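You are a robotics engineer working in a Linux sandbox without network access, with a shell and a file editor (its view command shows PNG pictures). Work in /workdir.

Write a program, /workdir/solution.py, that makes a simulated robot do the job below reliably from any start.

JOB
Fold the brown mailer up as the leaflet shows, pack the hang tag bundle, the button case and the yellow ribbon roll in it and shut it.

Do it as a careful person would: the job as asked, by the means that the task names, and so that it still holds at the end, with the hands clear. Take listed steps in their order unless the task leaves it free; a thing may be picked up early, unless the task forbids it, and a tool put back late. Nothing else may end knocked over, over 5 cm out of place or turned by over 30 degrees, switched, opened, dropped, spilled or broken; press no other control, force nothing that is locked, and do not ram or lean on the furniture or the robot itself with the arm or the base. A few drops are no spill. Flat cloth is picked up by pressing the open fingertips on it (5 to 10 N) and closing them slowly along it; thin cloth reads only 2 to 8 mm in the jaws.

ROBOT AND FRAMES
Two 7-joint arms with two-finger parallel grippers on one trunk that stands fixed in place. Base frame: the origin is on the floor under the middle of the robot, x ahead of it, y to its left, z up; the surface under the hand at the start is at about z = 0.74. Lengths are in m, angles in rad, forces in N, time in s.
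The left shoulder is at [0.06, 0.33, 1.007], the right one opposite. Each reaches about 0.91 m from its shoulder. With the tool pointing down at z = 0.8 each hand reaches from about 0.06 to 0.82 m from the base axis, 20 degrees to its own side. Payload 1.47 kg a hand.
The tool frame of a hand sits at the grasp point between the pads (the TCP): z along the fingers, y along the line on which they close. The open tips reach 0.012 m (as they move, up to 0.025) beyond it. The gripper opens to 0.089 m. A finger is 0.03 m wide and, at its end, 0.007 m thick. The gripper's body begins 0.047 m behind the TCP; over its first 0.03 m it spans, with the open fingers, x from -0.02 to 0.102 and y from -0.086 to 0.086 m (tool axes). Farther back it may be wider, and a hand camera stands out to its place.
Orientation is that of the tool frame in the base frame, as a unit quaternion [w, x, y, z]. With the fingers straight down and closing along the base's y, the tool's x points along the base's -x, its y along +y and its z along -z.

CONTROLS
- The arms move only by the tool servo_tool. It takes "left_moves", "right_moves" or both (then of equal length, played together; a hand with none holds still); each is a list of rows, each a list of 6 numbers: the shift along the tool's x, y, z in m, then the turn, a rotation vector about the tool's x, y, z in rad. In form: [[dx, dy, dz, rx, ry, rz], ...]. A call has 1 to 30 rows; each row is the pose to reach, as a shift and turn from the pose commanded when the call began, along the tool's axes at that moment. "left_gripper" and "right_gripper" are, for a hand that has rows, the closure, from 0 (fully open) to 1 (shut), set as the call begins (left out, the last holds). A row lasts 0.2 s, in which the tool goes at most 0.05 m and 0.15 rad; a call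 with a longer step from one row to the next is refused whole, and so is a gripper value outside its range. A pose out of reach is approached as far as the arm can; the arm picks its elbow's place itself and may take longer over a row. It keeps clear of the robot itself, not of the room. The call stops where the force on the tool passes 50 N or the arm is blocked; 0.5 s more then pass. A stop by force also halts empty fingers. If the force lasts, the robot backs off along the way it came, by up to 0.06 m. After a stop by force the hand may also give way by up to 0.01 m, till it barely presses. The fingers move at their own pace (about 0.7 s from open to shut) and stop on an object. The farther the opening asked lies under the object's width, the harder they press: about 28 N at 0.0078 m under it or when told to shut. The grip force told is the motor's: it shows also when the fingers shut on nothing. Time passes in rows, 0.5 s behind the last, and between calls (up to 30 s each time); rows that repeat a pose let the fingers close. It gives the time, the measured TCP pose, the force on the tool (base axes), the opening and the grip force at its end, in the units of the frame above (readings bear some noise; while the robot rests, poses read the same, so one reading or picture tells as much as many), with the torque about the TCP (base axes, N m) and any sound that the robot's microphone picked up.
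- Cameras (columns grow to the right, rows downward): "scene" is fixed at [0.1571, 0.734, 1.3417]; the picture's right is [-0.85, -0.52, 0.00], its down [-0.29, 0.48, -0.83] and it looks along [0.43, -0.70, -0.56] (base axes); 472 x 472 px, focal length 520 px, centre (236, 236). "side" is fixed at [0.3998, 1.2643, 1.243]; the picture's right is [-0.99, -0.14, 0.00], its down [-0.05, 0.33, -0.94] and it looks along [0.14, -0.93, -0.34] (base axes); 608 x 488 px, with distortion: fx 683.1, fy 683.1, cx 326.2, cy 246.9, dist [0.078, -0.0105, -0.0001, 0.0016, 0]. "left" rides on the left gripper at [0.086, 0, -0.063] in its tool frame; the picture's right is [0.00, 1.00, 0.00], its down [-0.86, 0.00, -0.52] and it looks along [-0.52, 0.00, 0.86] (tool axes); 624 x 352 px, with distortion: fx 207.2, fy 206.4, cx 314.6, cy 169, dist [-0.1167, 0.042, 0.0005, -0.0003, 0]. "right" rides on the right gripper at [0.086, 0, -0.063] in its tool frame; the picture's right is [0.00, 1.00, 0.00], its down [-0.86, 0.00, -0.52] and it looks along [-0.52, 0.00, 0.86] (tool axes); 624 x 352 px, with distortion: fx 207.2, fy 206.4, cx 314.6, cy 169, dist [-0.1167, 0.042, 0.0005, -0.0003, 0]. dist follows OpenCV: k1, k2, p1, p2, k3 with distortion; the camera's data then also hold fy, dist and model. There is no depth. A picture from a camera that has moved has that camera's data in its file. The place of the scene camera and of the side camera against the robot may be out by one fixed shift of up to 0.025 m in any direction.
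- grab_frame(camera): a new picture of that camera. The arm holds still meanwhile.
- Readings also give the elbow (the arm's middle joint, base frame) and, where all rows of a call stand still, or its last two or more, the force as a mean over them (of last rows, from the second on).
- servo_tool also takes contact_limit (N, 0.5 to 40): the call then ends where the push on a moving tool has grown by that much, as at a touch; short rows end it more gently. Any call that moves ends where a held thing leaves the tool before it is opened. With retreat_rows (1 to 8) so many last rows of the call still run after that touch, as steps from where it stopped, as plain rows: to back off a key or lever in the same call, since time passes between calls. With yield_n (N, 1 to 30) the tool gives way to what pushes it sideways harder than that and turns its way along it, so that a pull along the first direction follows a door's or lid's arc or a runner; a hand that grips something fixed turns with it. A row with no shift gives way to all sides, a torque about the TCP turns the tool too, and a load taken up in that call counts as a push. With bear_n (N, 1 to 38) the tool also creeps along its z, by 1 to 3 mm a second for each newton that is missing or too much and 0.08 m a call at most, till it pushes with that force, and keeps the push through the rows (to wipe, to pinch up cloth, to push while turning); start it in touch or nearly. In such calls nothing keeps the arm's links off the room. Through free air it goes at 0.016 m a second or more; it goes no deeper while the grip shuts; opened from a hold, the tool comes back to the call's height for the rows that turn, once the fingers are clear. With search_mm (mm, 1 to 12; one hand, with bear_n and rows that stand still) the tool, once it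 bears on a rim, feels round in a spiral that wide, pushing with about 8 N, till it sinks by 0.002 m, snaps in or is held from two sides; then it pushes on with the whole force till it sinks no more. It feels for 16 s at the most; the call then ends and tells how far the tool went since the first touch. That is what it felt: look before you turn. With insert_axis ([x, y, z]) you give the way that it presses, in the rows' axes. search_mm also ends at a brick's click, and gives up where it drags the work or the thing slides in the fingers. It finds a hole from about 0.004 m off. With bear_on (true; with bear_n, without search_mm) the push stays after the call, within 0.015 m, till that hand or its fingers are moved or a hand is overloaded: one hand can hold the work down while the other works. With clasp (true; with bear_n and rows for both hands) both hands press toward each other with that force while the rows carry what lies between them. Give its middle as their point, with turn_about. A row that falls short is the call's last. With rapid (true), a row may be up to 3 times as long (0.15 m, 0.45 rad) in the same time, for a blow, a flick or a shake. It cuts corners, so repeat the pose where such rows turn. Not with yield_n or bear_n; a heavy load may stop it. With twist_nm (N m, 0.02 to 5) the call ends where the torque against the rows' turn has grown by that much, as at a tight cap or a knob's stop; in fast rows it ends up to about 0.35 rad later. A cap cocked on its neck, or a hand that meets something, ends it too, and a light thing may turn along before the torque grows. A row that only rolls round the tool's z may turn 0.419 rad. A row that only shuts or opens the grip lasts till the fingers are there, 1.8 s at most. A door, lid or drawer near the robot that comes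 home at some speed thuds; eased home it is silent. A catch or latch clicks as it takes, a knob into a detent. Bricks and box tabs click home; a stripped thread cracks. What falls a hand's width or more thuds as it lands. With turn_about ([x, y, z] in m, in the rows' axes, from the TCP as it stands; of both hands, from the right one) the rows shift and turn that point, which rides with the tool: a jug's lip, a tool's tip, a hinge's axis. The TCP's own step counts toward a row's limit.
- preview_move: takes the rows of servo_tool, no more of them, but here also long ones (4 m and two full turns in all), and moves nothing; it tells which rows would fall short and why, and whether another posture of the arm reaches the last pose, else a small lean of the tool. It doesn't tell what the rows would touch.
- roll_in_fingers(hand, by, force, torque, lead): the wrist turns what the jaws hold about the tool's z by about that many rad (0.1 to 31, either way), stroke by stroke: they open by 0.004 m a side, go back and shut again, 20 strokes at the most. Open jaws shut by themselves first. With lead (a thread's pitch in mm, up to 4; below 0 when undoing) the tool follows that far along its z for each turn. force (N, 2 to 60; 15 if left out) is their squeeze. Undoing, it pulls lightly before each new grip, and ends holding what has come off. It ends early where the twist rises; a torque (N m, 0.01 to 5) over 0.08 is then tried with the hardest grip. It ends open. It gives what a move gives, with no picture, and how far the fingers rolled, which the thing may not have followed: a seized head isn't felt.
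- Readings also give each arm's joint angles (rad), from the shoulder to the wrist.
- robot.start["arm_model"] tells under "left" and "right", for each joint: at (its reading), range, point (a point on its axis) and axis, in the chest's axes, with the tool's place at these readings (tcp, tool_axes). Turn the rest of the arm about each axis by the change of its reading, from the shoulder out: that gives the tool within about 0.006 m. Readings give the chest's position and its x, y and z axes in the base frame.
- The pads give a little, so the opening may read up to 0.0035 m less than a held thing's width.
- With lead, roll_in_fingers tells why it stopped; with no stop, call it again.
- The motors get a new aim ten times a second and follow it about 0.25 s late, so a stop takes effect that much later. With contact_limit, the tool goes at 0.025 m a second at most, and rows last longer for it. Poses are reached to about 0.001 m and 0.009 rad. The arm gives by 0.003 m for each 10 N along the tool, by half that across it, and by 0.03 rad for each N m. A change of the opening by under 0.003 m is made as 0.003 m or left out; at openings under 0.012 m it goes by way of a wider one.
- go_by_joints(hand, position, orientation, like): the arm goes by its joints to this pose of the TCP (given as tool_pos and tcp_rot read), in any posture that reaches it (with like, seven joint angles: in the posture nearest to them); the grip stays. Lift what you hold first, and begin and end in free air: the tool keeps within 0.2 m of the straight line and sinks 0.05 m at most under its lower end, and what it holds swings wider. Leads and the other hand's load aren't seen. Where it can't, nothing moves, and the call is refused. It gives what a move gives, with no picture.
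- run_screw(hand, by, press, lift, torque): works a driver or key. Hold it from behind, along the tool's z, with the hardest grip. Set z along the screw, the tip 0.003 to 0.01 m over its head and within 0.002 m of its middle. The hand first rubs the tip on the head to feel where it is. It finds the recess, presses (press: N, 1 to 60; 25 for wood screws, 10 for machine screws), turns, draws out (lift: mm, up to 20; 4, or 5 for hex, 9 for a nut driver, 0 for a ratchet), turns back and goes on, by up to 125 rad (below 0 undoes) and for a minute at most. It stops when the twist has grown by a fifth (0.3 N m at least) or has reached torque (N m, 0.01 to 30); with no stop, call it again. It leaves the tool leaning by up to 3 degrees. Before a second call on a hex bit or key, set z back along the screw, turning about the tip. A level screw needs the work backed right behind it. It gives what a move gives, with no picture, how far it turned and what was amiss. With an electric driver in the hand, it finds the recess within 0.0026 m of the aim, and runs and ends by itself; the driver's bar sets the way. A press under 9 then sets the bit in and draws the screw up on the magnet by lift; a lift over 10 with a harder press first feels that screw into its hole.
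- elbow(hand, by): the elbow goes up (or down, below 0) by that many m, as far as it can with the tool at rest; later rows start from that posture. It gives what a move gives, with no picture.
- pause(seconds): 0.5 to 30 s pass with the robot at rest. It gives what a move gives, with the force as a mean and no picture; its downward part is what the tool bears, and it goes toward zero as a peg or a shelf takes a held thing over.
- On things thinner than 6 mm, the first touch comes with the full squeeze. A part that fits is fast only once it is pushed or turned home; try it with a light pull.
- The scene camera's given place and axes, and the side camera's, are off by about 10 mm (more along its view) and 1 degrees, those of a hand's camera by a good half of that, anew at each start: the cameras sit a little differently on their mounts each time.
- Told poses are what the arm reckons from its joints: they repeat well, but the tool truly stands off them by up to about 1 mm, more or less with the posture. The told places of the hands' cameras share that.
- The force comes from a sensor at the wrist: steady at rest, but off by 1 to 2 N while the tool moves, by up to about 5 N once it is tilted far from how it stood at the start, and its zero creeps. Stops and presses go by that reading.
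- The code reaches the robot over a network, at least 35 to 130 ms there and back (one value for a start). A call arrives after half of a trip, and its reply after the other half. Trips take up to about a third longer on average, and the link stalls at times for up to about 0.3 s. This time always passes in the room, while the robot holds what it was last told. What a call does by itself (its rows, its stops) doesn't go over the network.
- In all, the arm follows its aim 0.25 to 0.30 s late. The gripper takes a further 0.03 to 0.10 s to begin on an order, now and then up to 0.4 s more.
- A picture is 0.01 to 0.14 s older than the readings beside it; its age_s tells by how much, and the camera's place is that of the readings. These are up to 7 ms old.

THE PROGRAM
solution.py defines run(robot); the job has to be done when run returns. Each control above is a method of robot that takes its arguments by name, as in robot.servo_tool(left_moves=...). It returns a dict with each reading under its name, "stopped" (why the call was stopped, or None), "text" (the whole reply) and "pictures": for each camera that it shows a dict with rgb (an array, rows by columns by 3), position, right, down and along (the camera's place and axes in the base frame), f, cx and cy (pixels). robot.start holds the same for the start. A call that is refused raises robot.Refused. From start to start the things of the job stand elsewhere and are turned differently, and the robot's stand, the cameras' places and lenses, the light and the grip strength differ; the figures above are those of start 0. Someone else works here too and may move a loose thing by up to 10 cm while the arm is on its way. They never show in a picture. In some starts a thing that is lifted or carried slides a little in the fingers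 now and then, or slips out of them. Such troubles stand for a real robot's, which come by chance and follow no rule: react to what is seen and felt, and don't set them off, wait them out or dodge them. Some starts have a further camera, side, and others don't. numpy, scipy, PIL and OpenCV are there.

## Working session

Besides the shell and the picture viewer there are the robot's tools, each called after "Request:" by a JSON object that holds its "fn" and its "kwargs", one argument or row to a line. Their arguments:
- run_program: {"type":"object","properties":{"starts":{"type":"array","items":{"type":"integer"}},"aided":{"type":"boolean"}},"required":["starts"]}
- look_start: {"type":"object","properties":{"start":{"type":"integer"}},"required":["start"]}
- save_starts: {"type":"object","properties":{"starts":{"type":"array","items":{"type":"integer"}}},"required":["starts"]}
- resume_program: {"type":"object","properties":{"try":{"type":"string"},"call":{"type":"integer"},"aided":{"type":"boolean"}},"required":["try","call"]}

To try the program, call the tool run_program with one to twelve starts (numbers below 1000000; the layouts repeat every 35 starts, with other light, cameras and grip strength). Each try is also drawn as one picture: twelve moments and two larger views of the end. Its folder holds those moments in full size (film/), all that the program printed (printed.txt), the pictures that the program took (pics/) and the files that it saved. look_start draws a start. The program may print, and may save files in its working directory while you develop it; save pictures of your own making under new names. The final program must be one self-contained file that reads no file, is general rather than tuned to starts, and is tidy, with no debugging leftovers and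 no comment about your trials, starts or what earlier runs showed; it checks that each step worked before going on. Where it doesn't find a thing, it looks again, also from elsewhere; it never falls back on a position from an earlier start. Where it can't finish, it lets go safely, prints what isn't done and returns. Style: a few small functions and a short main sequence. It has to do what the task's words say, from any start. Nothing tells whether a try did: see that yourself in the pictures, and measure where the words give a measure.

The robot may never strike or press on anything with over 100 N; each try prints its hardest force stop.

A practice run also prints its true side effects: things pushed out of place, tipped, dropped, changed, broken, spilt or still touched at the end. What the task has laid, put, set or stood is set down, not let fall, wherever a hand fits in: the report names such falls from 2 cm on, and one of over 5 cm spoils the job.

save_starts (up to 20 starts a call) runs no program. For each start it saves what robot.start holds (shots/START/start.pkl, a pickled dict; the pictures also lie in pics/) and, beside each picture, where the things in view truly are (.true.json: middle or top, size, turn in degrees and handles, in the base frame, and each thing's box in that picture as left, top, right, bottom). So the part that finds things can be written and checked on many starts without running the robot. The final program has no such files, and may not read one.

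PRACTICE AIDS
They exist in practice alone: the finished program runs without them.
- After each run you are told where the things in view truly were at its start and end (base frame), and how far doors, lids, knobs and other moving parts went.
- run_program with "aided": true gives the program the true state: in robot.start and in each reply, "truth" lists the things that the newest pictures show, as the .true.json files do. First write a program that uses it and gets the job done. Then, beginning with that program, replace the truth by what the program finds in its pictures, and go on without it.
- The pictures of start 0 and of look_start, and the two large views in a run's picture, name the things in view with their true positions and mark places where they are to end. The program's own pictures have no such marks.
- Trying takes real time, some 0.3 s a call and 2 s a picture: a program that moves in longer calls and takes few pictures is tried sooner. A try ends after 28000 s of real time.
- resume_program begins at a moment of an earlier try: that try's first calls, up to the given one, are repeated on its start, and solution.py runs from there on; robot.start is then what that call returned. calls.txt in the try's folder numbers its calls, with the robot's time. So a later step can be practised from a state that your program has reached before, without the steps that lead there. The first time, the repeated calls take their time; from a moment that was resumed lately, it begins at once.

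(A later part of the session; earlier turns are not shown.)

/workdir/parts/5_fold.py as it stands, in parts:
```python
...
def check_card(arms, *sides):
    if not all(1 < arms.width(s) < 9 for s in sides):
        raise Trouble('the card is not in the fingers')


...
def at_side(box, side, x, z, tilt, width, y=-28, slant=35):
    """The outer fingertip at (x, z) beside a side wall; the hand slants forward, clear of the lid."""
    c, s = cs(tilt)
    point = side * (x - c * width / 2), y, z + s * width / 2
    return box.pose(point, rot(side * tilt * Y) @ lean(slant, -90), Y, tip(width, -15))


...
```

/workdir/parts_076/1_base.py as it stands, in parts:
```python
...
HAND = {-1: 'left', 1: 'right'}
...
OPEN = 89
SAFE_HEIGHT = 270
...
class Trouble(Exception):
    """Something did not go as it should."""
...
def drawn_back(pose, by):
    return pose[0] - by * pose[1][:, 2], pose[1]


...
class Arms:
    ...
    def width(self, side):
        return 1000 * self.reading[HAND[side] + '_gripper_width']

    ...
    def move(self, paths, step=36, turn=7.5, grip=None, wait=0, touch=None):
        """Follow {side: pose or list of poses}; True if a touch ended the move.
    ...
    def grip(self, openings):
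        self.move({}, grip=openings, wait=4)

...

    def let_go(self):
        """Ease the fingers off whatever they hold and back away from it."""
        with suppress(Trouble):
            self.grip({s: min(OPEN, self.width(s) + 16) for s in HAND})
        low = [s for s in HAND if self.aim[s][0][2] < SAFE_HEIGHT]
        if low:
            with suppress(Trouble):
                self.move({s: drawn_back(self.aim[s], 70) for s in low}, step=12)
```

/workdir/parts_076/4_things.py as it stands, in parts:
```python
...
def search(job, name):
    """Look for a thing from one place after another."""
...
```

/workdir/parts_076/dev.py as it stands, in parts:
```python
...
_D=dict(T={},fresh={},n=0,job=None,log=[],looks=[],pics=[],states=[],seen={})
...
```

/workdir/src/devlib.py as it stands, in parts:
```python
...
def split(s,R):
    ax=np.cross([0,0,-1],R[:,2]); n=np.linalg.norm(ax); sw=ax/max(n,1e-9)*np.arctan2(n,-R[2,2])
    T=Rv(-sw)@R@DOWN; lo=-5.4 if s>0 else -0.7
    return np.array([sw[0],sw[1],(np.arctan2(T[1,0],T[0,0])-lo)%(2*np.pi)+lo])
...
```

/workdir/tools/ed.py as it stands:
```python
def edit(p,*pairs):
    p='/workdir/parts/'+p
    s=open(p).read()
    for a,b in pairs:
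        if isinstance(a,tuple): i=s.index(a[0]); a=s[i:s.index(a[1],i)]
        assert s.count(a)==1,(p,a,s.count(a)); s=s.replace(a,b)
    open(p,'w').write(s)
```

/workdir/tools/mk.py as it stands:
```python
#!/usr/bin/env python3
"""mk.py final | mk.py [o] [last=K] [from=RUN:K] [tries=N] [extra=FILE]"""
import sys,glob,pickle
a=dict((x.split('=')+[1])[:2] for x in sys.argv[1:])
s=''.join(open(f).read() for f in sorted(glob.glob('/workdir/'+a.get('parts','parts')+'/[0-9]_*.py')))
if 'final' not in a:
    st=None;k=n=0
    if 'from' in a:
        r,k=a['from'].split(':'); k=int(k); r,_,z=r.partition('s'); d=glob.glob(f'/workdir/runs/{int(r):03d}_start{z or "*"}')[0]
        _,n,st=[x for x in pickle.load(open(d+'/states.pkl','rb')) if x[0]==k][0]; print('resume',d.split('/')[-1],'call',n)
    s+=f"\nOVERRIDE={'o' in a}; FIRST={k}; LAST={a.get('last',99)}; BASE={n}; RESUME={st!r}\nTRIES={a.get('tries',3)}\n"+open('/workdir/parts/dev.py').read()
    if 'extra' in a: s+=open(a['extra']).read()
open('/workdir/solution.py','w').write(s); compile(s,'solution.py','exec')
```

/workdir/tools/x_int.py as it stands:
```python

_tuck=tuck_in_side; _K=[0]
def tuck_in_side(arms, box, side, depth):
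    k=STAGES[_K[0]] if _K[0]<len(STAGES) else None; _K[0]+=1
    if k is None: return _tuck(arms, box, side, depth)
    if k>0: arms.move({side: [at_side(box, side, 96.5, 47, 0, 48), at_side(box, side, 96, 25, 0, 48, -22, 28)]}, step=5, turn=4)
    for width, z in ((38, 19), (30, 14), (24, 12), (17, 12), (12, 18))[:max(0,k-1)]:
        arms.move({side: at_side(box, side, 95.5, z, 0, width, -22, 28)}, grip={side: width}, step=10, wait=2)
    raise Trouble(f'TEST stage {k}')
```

```bash
cd /workdir/tools; python3 - <<'EOF'
from ed import edit
old=open('/workdir/parts/1_base.py').read()
a=old.index('    def let_go(self):')
new='''    def has_card(self, side):
        return 1 < self.width(side) < 9

    def let_go(self):
        """Ease the fingers off and back away, hand by hand; one that holds the card keeps it steady till last."""
        for s in sorted(HAND, key=self.has_card):
            with suppress(Trouble):
                self.grip({s: min(OPEN, self.width(s) + 16)})
            if self.aim[s][0][2] < SAFE_HEIGHT:
                with suppress(Trouble):
                    self.move({s: drawn_back(self.aim[s], 70)}, step=12)


'''
edit('1_base.py',(old[a:],new))
edit('5_fold.py',("    if not all(1 < arms.width(s) < 9 for s in sides):","    if not all(map(arms.has_card, sides)):"))
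EOF
tail -c 300 ../parts_076/1_base.py | cat -A | tail -4; (cat x_1506.py x_int.py; echo "STAGES=[0,6,3]") > x_t.py; python3 mk.py extra=x_t.py last=9 tries=5
```

```text
            with suppress(Trouble):$
                self.move({s: drawn_back(self.aim[s], 70) for s in low}, step=12)$
$
$
```

Request:
{"fn": "resume_program", "kwargs": {
  "try": "076_start1506",
  "call": 229,
  "aided": true
}}

```text
start 1506: the program ran to its end; ended at 810 s after 125 calls; force stops 0; side effects: none; picture: runs/080_start1506/film.png
truly, at the start (base frame, m): brown mailer middle [0.49, 0.096, 0.741], turned -88.0 degrees; hang tag bundle middle [0.676, -0.099, 0.748], turned -88.0 degrees; brown mailer inside top [0.494, 0.096, 0.743], turned -88.0 degrees; button case middle [0.617, 0.485, 0.748], turned 126.0 degrees; yellow ribbon roll middle [0.568, -0.155, 0.748], turned 45.0 degrees; brown mailer right inner wall middle [0.496, -0.098, 0.741], turned to 0.0 degrees (shut 90.0, open 0.0); brown mailer right wall top middle [0.495, -0.064, 0.741], turned to 0.0 degrees (shut 90.0, open 0.0); brown mailer right outer wall middle [0.494, -0.029, 0.741], turned to -0.0 degrees (shut 90.0, open 0.0); brown mailer right front ear middle [0.404, -0.023, 0.741], turned to -0.0 degrees (shut 90.0, open 0.0); brown mailer left front ear middle [0.397, 0.209, 0.741], turned to -0.0 degrees (shut 90.0, open 0.0); brown mailer right back ear middle [0.582, -0.018, 0.741], turned to 0.0 degrees (shut 90.0, open 0.0); brown mailer left inner wall middle [0.484, 0.29, 0.741], turned to 0.0 degrees (shut 90.0, open 0.0); brown mailer left wall top middle [0.485, 0.256, 0.741], turned to 0.0 degrees (shut 90.0, open 0.0); brown mailer left outer wall middle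 [0.486, 0.221, 0.741], turned to -0.0 degrees (shut 90.0, open 0.0); brown mailer front wall middle [0.4, 0.093, 0.741], turned to 0.0 degrees (shut 90.0, open 0.0); brown mailer left back ear middle [0.576, 0.215, 0.741], turned to 0.0 degrees (shut 90.0, open 0.0)
truly, at the end (base frame, m): brown mailer middle [0.512, 0.028, 0.741], turned -88.0 degrees; hang tag bundle middle [0.635, -0.395, 0.748], turned -87.0 degrees; brown mailer inside top [0.516, 0.028, 0.743], turned -88.0 degrees; button case middle [0.617, 0.485, 0.748], turned 126.0 degrees; yellow ribbon roll middle [0.504, -0.39, 0.748], turned 45.0 degrees; brown mailer tuck flap middle [0.575, 0.03, 0.947], turned to 1.1 degrees (shut 90.0, open 0.0); brown mailer left lid wing middle [0.571, 0.135, 0.863], turned to 0.0 degrees (shut 90.0, open 0.0); brown mailer right lid wing middle [0.576, -0.075, 0.863], turned to -0.3 degrees (shut 90.0, open 0.0); brown mailer lid middle [0.574, 0.03, 0.862], turned to -0.7 degrees (shut 90.0, open 0.0); brown mailer right wall top middle [0.515, -0.062, 0.804], turned to 92.8 degrees (shut 90.0, open 0.0); brown mailer left wall top middle [0.51, 0.119, 0.804], turned to 93.3 degrees (shut 90.0, open 0.0); brown mailer right outer wall middle [0.515, -0.065, 0.773], turned to 89.6 degrees (shut 90.0, open 0.0); brown mailer left outer wall middle [0.51, 0.122, 0.773], turned to 89.6 degrees (shut 90.0, open 0.0); brown mailer right inner wall middle [0.515, -0.058, 0.773], turned to 86.6 degrees (shut 90.0, open 0.0); brown mailer left inner wall middle [0.51, 0.115, 0.773], turned to 86.1 degrees (shut 90.0, open 0.0); brown mailer left back ear middle [0.543, 0.119, 0.772], turned to 89.5 degrees (shut 90.0, open 0.0)
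truly, parts that move: brown mailer right inner wall turns from 90 (shut) to 0 (open) degrees: 0 at the start, 0 to 95.1 on the way, 86.6 at the end; brown mailer right wall top turns from 90 (shut) to 0 (open) degrees: 0 at the start, 0 to 94 on the way, 92.8 at the end; brown mailer right outer wall turns from 90 (shut) to 0 (open) degrees: -0 at the start, -0 to 90.4 on the way, 89.6 at the end; brown mailer right front ear turns from 90 (shut) to 0 (open) degrees: -0 at the start, -0 to -0 on the way, -0 at the end; brown mailer left front ear turns from 90 (shut) to 0 (open) degrees: -0 at the start, -0 to 90.1 on the way, 89.5 at the end; brown mailer right back ear turns from 90 (shut) to 0 (open) degrees: 0 at the start, 0 to 90 on the way, 89.5 at the end; brown mailer left inner wall turns from 90 (shut) to 0 (open) degrees: 0 at the start, 0 to 109 on the way, 86.1 at the end; brown mailer left wall top turns from 90 (shut) to 0 (open) degrees: 0 at the start, 0 to 99.5 on the way, 93.3 at the end
  #237 TROUBLE the mailer has slipped in the fingers
  #258 TROUBLE TEST stage 0
  #285 TROUBLE TEST stage 6
  #308 TROUBLE TEST stage 3
The mailer is folded, packed and shut.
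```

```bash
cd /workdir; grep -v swing runs/080_start1506/log.txt | sed 's/ Ri95 Rt84//' | grep -vE "centre|pinch_card|get_under_side:10(6[0-7])" | cut -c1-150 | head -64
```

```text
== 9 roll the left wall in after call 229 clock 532.9 real 0
#237 get_under_side:1068 l[-207  -16   45]F[-1.  -0.5 -1. ]w0 r[ 51 -59  37]F[ 1.3 -0.9  2.4]w3 m[0 0]y1t1 Li7 Lo22 Lt8
  #237 TROUBLE the mailer has slipped in the fingers
#238 let_go:265 l[-207  -15   45]F[-1.2  0.1 -1. ]w16 r[ 51 -59  37]F[ 1.3 -0.4  2.7]w3 m[0 0]y1t1 Li7 Lo25 Lt8
#239 let_go:268 l[-253  -56   78]F[-0.2 -0.4 -0.6]w16 r[ 51 -59  37]F[ 1.2 -0.3  3.5]w3 m[0 0]y1t1
#240 let_go:265 l[-253  -56   78]F[-0.1 -0.1 -0.6]w16 r[ 51 -60  34]F[ 0.   0.  -0.7]w18 m[0 0]y1t0
#241 let_go:268 l[-253  -56   78]F[-0.4 -0.2 -0.7]w16 r[ 81 -60  97]F[-0.1  0.1 -0.5]w18 m[0 0]y1t0
  look (512,28,-89) o0.96 err[0.1 0.6]-0.1 Rt90/84 Ri90/95 eLB90/85 Li6/0
#255 get_under_side:1068 l[-206  -16   45]F[-0.8 -0.2 -0.9]w0 r[ 52 -60  34]F[ 0.1 -0.1 -0.2]w3 m[0 0]y-0t0 Lo23 Lt6
#256 raise_side:1081 l[-108  -15  101]F[-0.9  0.  -0.4]w0 r[ 52 -60  34]F[ 0.6  0.2 -1.2]w3 m[1 0]y-0t0 Lo85 Lt5
#257 raise_side:1083 l[-124  -15   79]F[-1.  -0.4 -0.4]w48 r[ 52 -60  34]F[ 0.8  0.2 -1.1]w3 m[1 0]y-0t0 Lo84 Lt4
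#258 raise_side:1085 l[-80 -15  70]F[-2.4  0.1  1.5]w48 r[ 52 -60  34]F[ 1.9 -0.  -1.3]w3 m[1 0]y0t0 Li10 Lo90 Lt70
  #258 TROUBLE TEST stage 0
#259 let_go:265 l[-81 -18  71]F[-1.7 -0.3  0.8]w64 r[ 52 -60  34]F[ 1.2  0.2 -1.6]w3 m[1 0]y0t0 Lo90 Lt66
#260 let_go:268 l[-107  -58  122]F[-0.1  0.  -0.7]w64 r[ 52 -60  34]F[ 0.1 -0.2 -1. ]w3 m[1 0]y0t0 Li1 Lo51 Lt35
#261 let_go:265 l[-107  -58  122]F[-0.4 -0.4 -0.4]w64 r[ 52 -60  34]F[-0.  -0.1 -0.6]w18 m[1 0]y0t0 Li1 Lo51 Lt35
#262 let_go:268 l[-107  -58  122]F[-0.3 -0.5 -0.4]w64 r[ 82 -59  97]F[ 0.   0.2 -0.5]w18 m[1 0]y0t0 Li1 Lo51 Lt35
  look (511,27,-89) o0.95 err[-0.7  0.1]0.3 Li5/1 Rt90/84 Lt31/35 Ri90/95 eLB90/86
#276 get_under_side:1068 l[-145  -15   29]F[-0.3  0.1 -0.6]w0 r[ 52 -60  34]F[-0.1  0.  -0.9]w3 m[-1  0]y-0t0 eLB86 Li1 Lt35
#277 raise_side:1077 l[-118  -16   59]F[-0.8 -0.1 -0.5]w48 r[ 52 -60  34]F[ 0.5  0.1 -1.3]w3 m[0 0]y-0t0 Li1 Lo85 Lt34
#278 raise_side:1085 l[-79 -16  69]F[-1.3 -0.2  0.9]w48 r[ 52 -60  34]F[ 1.1  0.4 -2. ]w3 m[0 0]y-0t0 Li9 Lo90 Lt72
#279 tuck_in_side:1478 l[-71  -9  32]F[ 0.2 -1.6  1.1]w48 r[ 52 -60  34]F[ 0.   0.9 -2.4]w3 m[0 0]y-0t0 Li34 Lo90 Lt100
#280 tuck_in_side:1480 l[-77  -9  26]F[-1.2 -0.6  2.5]w38 r[ 52 -60  34]F[ 1.  -0.3 -1.7]w3 m[-1  0]y0t0 Li47 Lo90 Lt99
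   ! servo_tool stopped in row 3 (left hand): the held thing left the tool; the commanded pose is now the measured one
#282 tuck_in_side:1480 l[-81  -8  21]F[-2.7 -0.5  2.2]w29 r[ 52 -60  34]F[ 2.7 -0.3 -1.2]w3 m[0 0]y-0t0 Li60 Lo90 Lt99
#283 tuck_in_side:1480 l[-82  -8  21]F[-1.4  0.2  4. ]w27 r[ 52 -60  34]F[ 2.6 -0.5 -1.4]w3 m[0 0]y-0t0 Li62 Lo90 Lt98
#284 tuck_in_side:1480 l[-85  -8  22]F[-0.4  0.1  3.4]w24 r[ 51 -60  34]F[ 0.1 -0.4 -3.2]w3 m[-1  0]y-0t0 Li74 Lo89 Lt90
#285 tuck_in_side:1480 l[-89  -9  25]F[ 1.5  0.2 -0.2]w17 r[ 51 -60  34]F[-1.7 -0.6 -1.6]w3 m[-2  0]y-0t0 Li97 Lo89 Lt75
  #285 TROUBLE TEST stage 6
#286 let_go:265 l[-89  -9  25]F[-0.3 -0.3 -0.3]w33 r[ 52 -60  34]F[-0.  -0.1 -1.1]w3 m[-1  0]y0t0 Li96 Lo89 Lt75
#287 let_go:268 l[-90 -42  88]F[ 0.1 -0.5 -0.3]w33 r[ 52 -60  34]F[ 0.1  0.2 -1. ]w3 m[-1  0]y0t0 eLB86 Li54 Lo52 Lt57
#288 let_go:265 l[-89 -42  87]F[-0.1 -0.5 -0.4]w33 r[ 51 -60  33]F[ 0.   0.  -0.2]w18 m[-1 -1]y0t0 eLB86 Li54 Lo52 Lt57
#289 let_go:268 l[-89 -42  87]F[-0.1 -0.5 -0.2]w33 r[ 81 -60  97]F[ 0.1 -0.3 -0.6]w18 m[-1 -1]y0t0 eLB86 Li54 Lo52 Lt57
  look (510,29,-88) o0.96 err[0.5 1. ]0.7 Li76/54 Rt90/84 Lt64/57 Ri90/95 eLB90/86
#303 get_under_side:1068 l[-146  -15   29]F[-0.4  0.1 -0.5]w0 r[ 52 -59  34]F[-0.  -0.2 -1. ]w3 m[0 1]y-0t0 eLB86 Li53 Lt57
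#304 raise_side:1077 l[-118  -15   59]F[-0.2 -0.1 -0.6]w48 r[ 51 -59  34]F[ 0.2  0.2 -1.6]w3 m[0 1]y-0t0 eLB86 Li53 Lt57
#305 raise_side:1085 l[-80 -15  69]F[-1.1  0.1 -0.9]w48 r[ 52 -59  35]F[ 1.2 -0.1 -0.6]w3 m[0 2]y-0t0 Li53 Lo86 Lt57
#306 tuck_in_side:1478 l[-72  -8  33]F[-0.6 -0.4  0.2]w48 r[ 51 -59  34]F[ 0.4  0.8 -1.6]w3 m[1 1]y-0t0 Li66 Lo88 Lt72
#307 tuck_in_side:1480 l[-77  -9  26]F[-0.7 -0.1  0.9]w36 r[ 52 -59  34]F[ 0.9 -0.  -1.4]w3 m[0 2]y-0t0 Li72 Lo89 Lt78
#308 tuck_in_side:1480 l[-81  -9  21]F[-0.3 -0.2  0.4]w30 r[ 52 -59  34]F[ 0.9 -0.3 -1.4]w3 m[0 1]y-0t0 Lo89 Lt83
  #308 TROUBLE TEST stage 3
#309 let_go:265 l[-80  -9  22]F[ 0.5 -0.4  0.2]w45 r[ 51 -59  34]F[-0.4  0.1 -1.4]w3 m[0 1]y0t0 Li72 Lo88 Lt79
#310 let_go:268 l[-81 -42  84]F[-0.2 -0.3 -0.5]w45 r[ 51 -59  34]F[-0.1  0.1 -1.2]w3 m[0 1]y-0t0 eLB86 Li54 Lt57
#311 let_go:265 l[-81 -42  83]F[-0.2 -0.5 -0.3]w45 r[ 51 -59  33]F[ 0.2  0.4 -0.5]w18 m[0 1]y-0t0 eLB86 Li54 Lt57
#312 let_go:268 l[-81 -42  83]F[-0.2 -0.4 -0.3]w45 r[ 82 -60  97]F[ 0.4  0.3 -1. ]w18 m[0 1]y-0t0 eLB86 Li54 Lt57
  look (511,30,-88) o0.96 err[0.2 0.6]0.7 Li70/54 Rt90/84 Lt69/57 Ri90/95 eLB90/86
#327 get_under_side:1068 l[-146  -15   30]F[-0.5  0.1 -0.6]w0 r[ 51 -58  35]F[ 0.   0.3 -1.3]w3 m[0 2]y-0t0 eLB86 Li53 Lt57
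#328 raise_side:1077 l[-118  -15   60]F[-0.7  0.2 -0.6]w48 r[ 52 -59  34]F[ 0.1  0.2 -1.7]w3 m[0 1]y-0t0 eLB86 Li53 Lt57
#329 raise_side:1085 l[-81 -15  69]F[-1.5  0.  -1.2]w48 r[ 52 -59  35]F[ 1.   0.2 -0.6]w3 m[0 1]y-0t0 Li53 Lo86 Lt57
#330 tuck_in_side:1091 l[-72  -8  32]F[-1.1 -0.5  0.8]w48 r[ 52 -59  34]F[ 0.7  1.  -1.7]w3 m[1 2]y-0t0 Li66 Lo88 Lt72
#331 tuck_in_side:1094 l[-76  -9  26]F[-0.5 -0.2  0.3]w38 r[ 52 -59  34]F[ 0.6  0.3 -1.7]w3 m[0 2]y-0t0 Lo89 Lt78
#332 tuck_in_side:1094 l[-81  -9  21]F[-0.8 -0.4  0.3]w29 r[ 52 -59  34]F[ 0.7  0.4 -1.6]w3 m[1 2]y-0t0 Li76 Lo89 Lt83
#333 tuck_in_side:1094 l[-84  -9  19]F[-0.1 -0.4  0.4]w24 r[ 52 -59  34]F[ 0.5  0.4 -1.9]w3 m[0 2]y-0t0 Li80 Lo89 Lt86
#334 tuck_in_side:1094 l[-86  -9  20]F[ 1.5 -0.6  1.1]w20 r[ 51 -59  34]F[-1.9  0.9 -2.7]w3 m[0 2]y-0t0 Li90 Lo89 Lt79
#335 tuck_in_side:1094 l[-90  -8  24]F[ 1.3 -0.3 -3. ]w14 r[ 51 -58  36]F[-2.2  0.5  1.5]w3 m[-1  2]y0t1 Li104 Lo90
#336 tuck_in_side:1097 l[-90  -8  24]F[-1.  -0.3 -4.2]w10 r[ 52 -58  35]F[0.4 0.2 2.1]w3 m[1 2]y-0t1 Li109 Lo90
#337 tuck_in_side:1100 l[-89  -7  19]F[-2.7 -2.  11.2]w10 r[ 53 -58  34]F[ 2.1  1.9 -1.1]w3 m[2 2]y-0t0 Li105 Lo90 Lt75
#338 tuck_in_side:1101 l[-90  -8  19]F[-0.4 -0.3 -0.4]w24 r[ 52 -59  34]F[-0.1  0.3 -1.5]w3 m[0 1]y-0t0 Li101 Lo90 Lt78
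#339 press_side_home:1109 l[-89 -38  93]F[-0.4 -0.5 -0.1]w24 r[ 52 -59  34]F[-0.3  0.4 -1.6]w3 m[0 1]y-0t0 Li101 Lo90 Lt78
#340 press_side_home:1110 l[-88  10  77]F[ 0.   0.  -0.2]w0 r[ 52 -59  34]F[ 0.   0.6 -1.3]w3 m[0 1]y-0t0 Li101 Lo90 Lt78
   heard click, click
#341 press_side_home:1112 l[-87  10  71]F[-4.4 -6.3 28.5]w0 r[ 52 -59  34]F[-0.1  2.5 -2.7]w3 m[0 2]y-0t0 Li86 Lo90 Lt94
#342 press_side_home:1113 l[-99 -49 106]F[-0.5 -0.3 -0.3]w0 r[ 52 -59  34]F[ 0.4  0.4 -1.2]w3 m[0 1]y-0t0 Li86 Lo90 Lt93
#343 roll_side:1140 l[-99 -49 106]F[-0.3 -0.2 -0.4]w0 r[ 52 -59  34]F[ 0.4  0.3 -0.8]w30 m[0 1]y-0t0 Li86 Lo90 Lt93
```

```bash
cd /workdir; python3 - <<'EOF'
import re,glob,numpy as np
n=0
for f in sorted(glob.glob('runs/*/log.txt')):
    L=open(f).read().split('\n'); fresh=False; step=''
    for i,l in enumerate(L):
        if l.startswith('=='): step=l[:28]
        if re.match(r'  (look|survey)',l):
            e=re.search(r'err\[([-\d. ]+)\]',l); fresh=bool(e) and np.hypot(*map(float,e.group(1).split()))<6
        elif l.startswith('#') and fresh:
            m=re.search(r' m\[([-\d ]+)\]y(-?\d+)',l)
            if m:
                fresh=False; n+=1
                if np.hypot(*map(float,m.group(1).split()))>9: print(f[5:-8],step,'|',l[:24],m.group(0))
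print(n)
print('--- things moved')
for f in sorted(glob.glob('runs/*/log.txt')):
    step=''
    for l in open(f):
        if l.startswith('=='): step=l[:18]
        m=re.search(r'spot (.{6}) moved \[([-\d. ]+)\]',l)
        if m and np.hypot(*map(float,m.group(2).split()))>25: print(f[5:-8],step,l.strip()[:70])
EOF
```

```text
053_start30 == 9 roll the left wall in a | #374 raise_side:971 l[-2  m[20  0]y-6
951
--- things moved
053_start33 == 0 make room aft spot yellow moved [-16.9 -28.8] turn 27 err [-5.4 23.4]
053_start33 == 0 make room aft spot yellow moved [ -1.9 -61.9] turn 61 err [0.8 3.5]
054_start32 == 0 make room aft spot button moved [-50.3  11.7] turn 8 err [ 5.3 -1.1]
054_start33 == 10 pack the thi spot hang t moved [16.2 52.3] turn 8 err [-8.   0.9]
056_start12 == 0 make room aft spot button moved [-31.  -45.5] turn 0 err [7.9 0.3]
056_start12 == 0 make room aft spot button moved [-23.3 -28.8] turn 2 err [ 4.6 -1.4]
056_start27 == 0 make room aft spot hang t moved [-45.6 -52.2] turn 0 err [-7.4 -9.3]
057_start14 == 0 make room aft spot hang t moved [-16.8 -52.1] turn 6 err [0.4 0.3]
057_start15 == 0 make room aft spot yellow moved [-12.  -53.2] turn 45 err [-0.   1.5]
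057_start3 == 0 make room aft spot button moved [-6.1 40.1] turn 3 err [ 10.4 -15.4]
060_start25 == 0 make room aft spot yellow moved [-17.7 -35.3] turn -74 err [ 0.1 12.9]
060_start26 == 0 make room aft spot yellow moved [-39.1  14.3] turn 34 err [13.7 -5.8]
060_start31 == 0 make room aft spot button moved [ 3.8 43.8] turn -4 err [  5.4 -11. ]
060_start31 == 10 pack the thi spot button moved [-0.6 32.6] turn -2 err [ 3.9 -3.4]
```

```bash
cd /workdir/tools; python3 -c "
from ed import edit
edit('1_base.py',('TRIES = 3','TRIES = 4'))"
cat > x_inj.py <<'EOF'

_tuck=tuck_in_side; _done=set()
def _pick(salt,options):
    import random
    return random.Random(int(1e4*_D['job'].arms.robot.start['left_tool_pos'][0])+int(_D['job'].edge)*7+salt).choice(options)
def tuck_in_side(arms, box, side, depth):
    if side in _done: return _tuck(arms, box, side, depth)
    _done.add(side); k=_pick(side+5,(0,1,3,4,6))
    if k>0: arms.move({side: [at_side(box, side, 96.5, 47, 0, 48), at_side(box, side, 96, 25, 0, 48, -22, 28)]}, step=5, turn=4)
    for width, z in ((38, 19), (30, 14), (24, 12), (17, 12), (12, 18))[:max(0,k-1)]:
        arms.move({side: at_side(box, side, 95.5, z, 0, width, -22, 28)}, grip={side: width}, step=10, wait=2)
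    raise Trouble(f'TEST side {side} stage {k}')
_cc=check_card
def check_card(arms,*sides):
    f=_sys._getframe(2).f_code.co_name
    if f in('fold_tuck','fold_wings','bend_lid_back') and f not in _done:
        _done.add(f); raise Trouble('TEST '+f)
    _cc(arms,*sides)
EOF
python3 mk.py extra=x_inj.py tries=4
```

```text
(no output)
```

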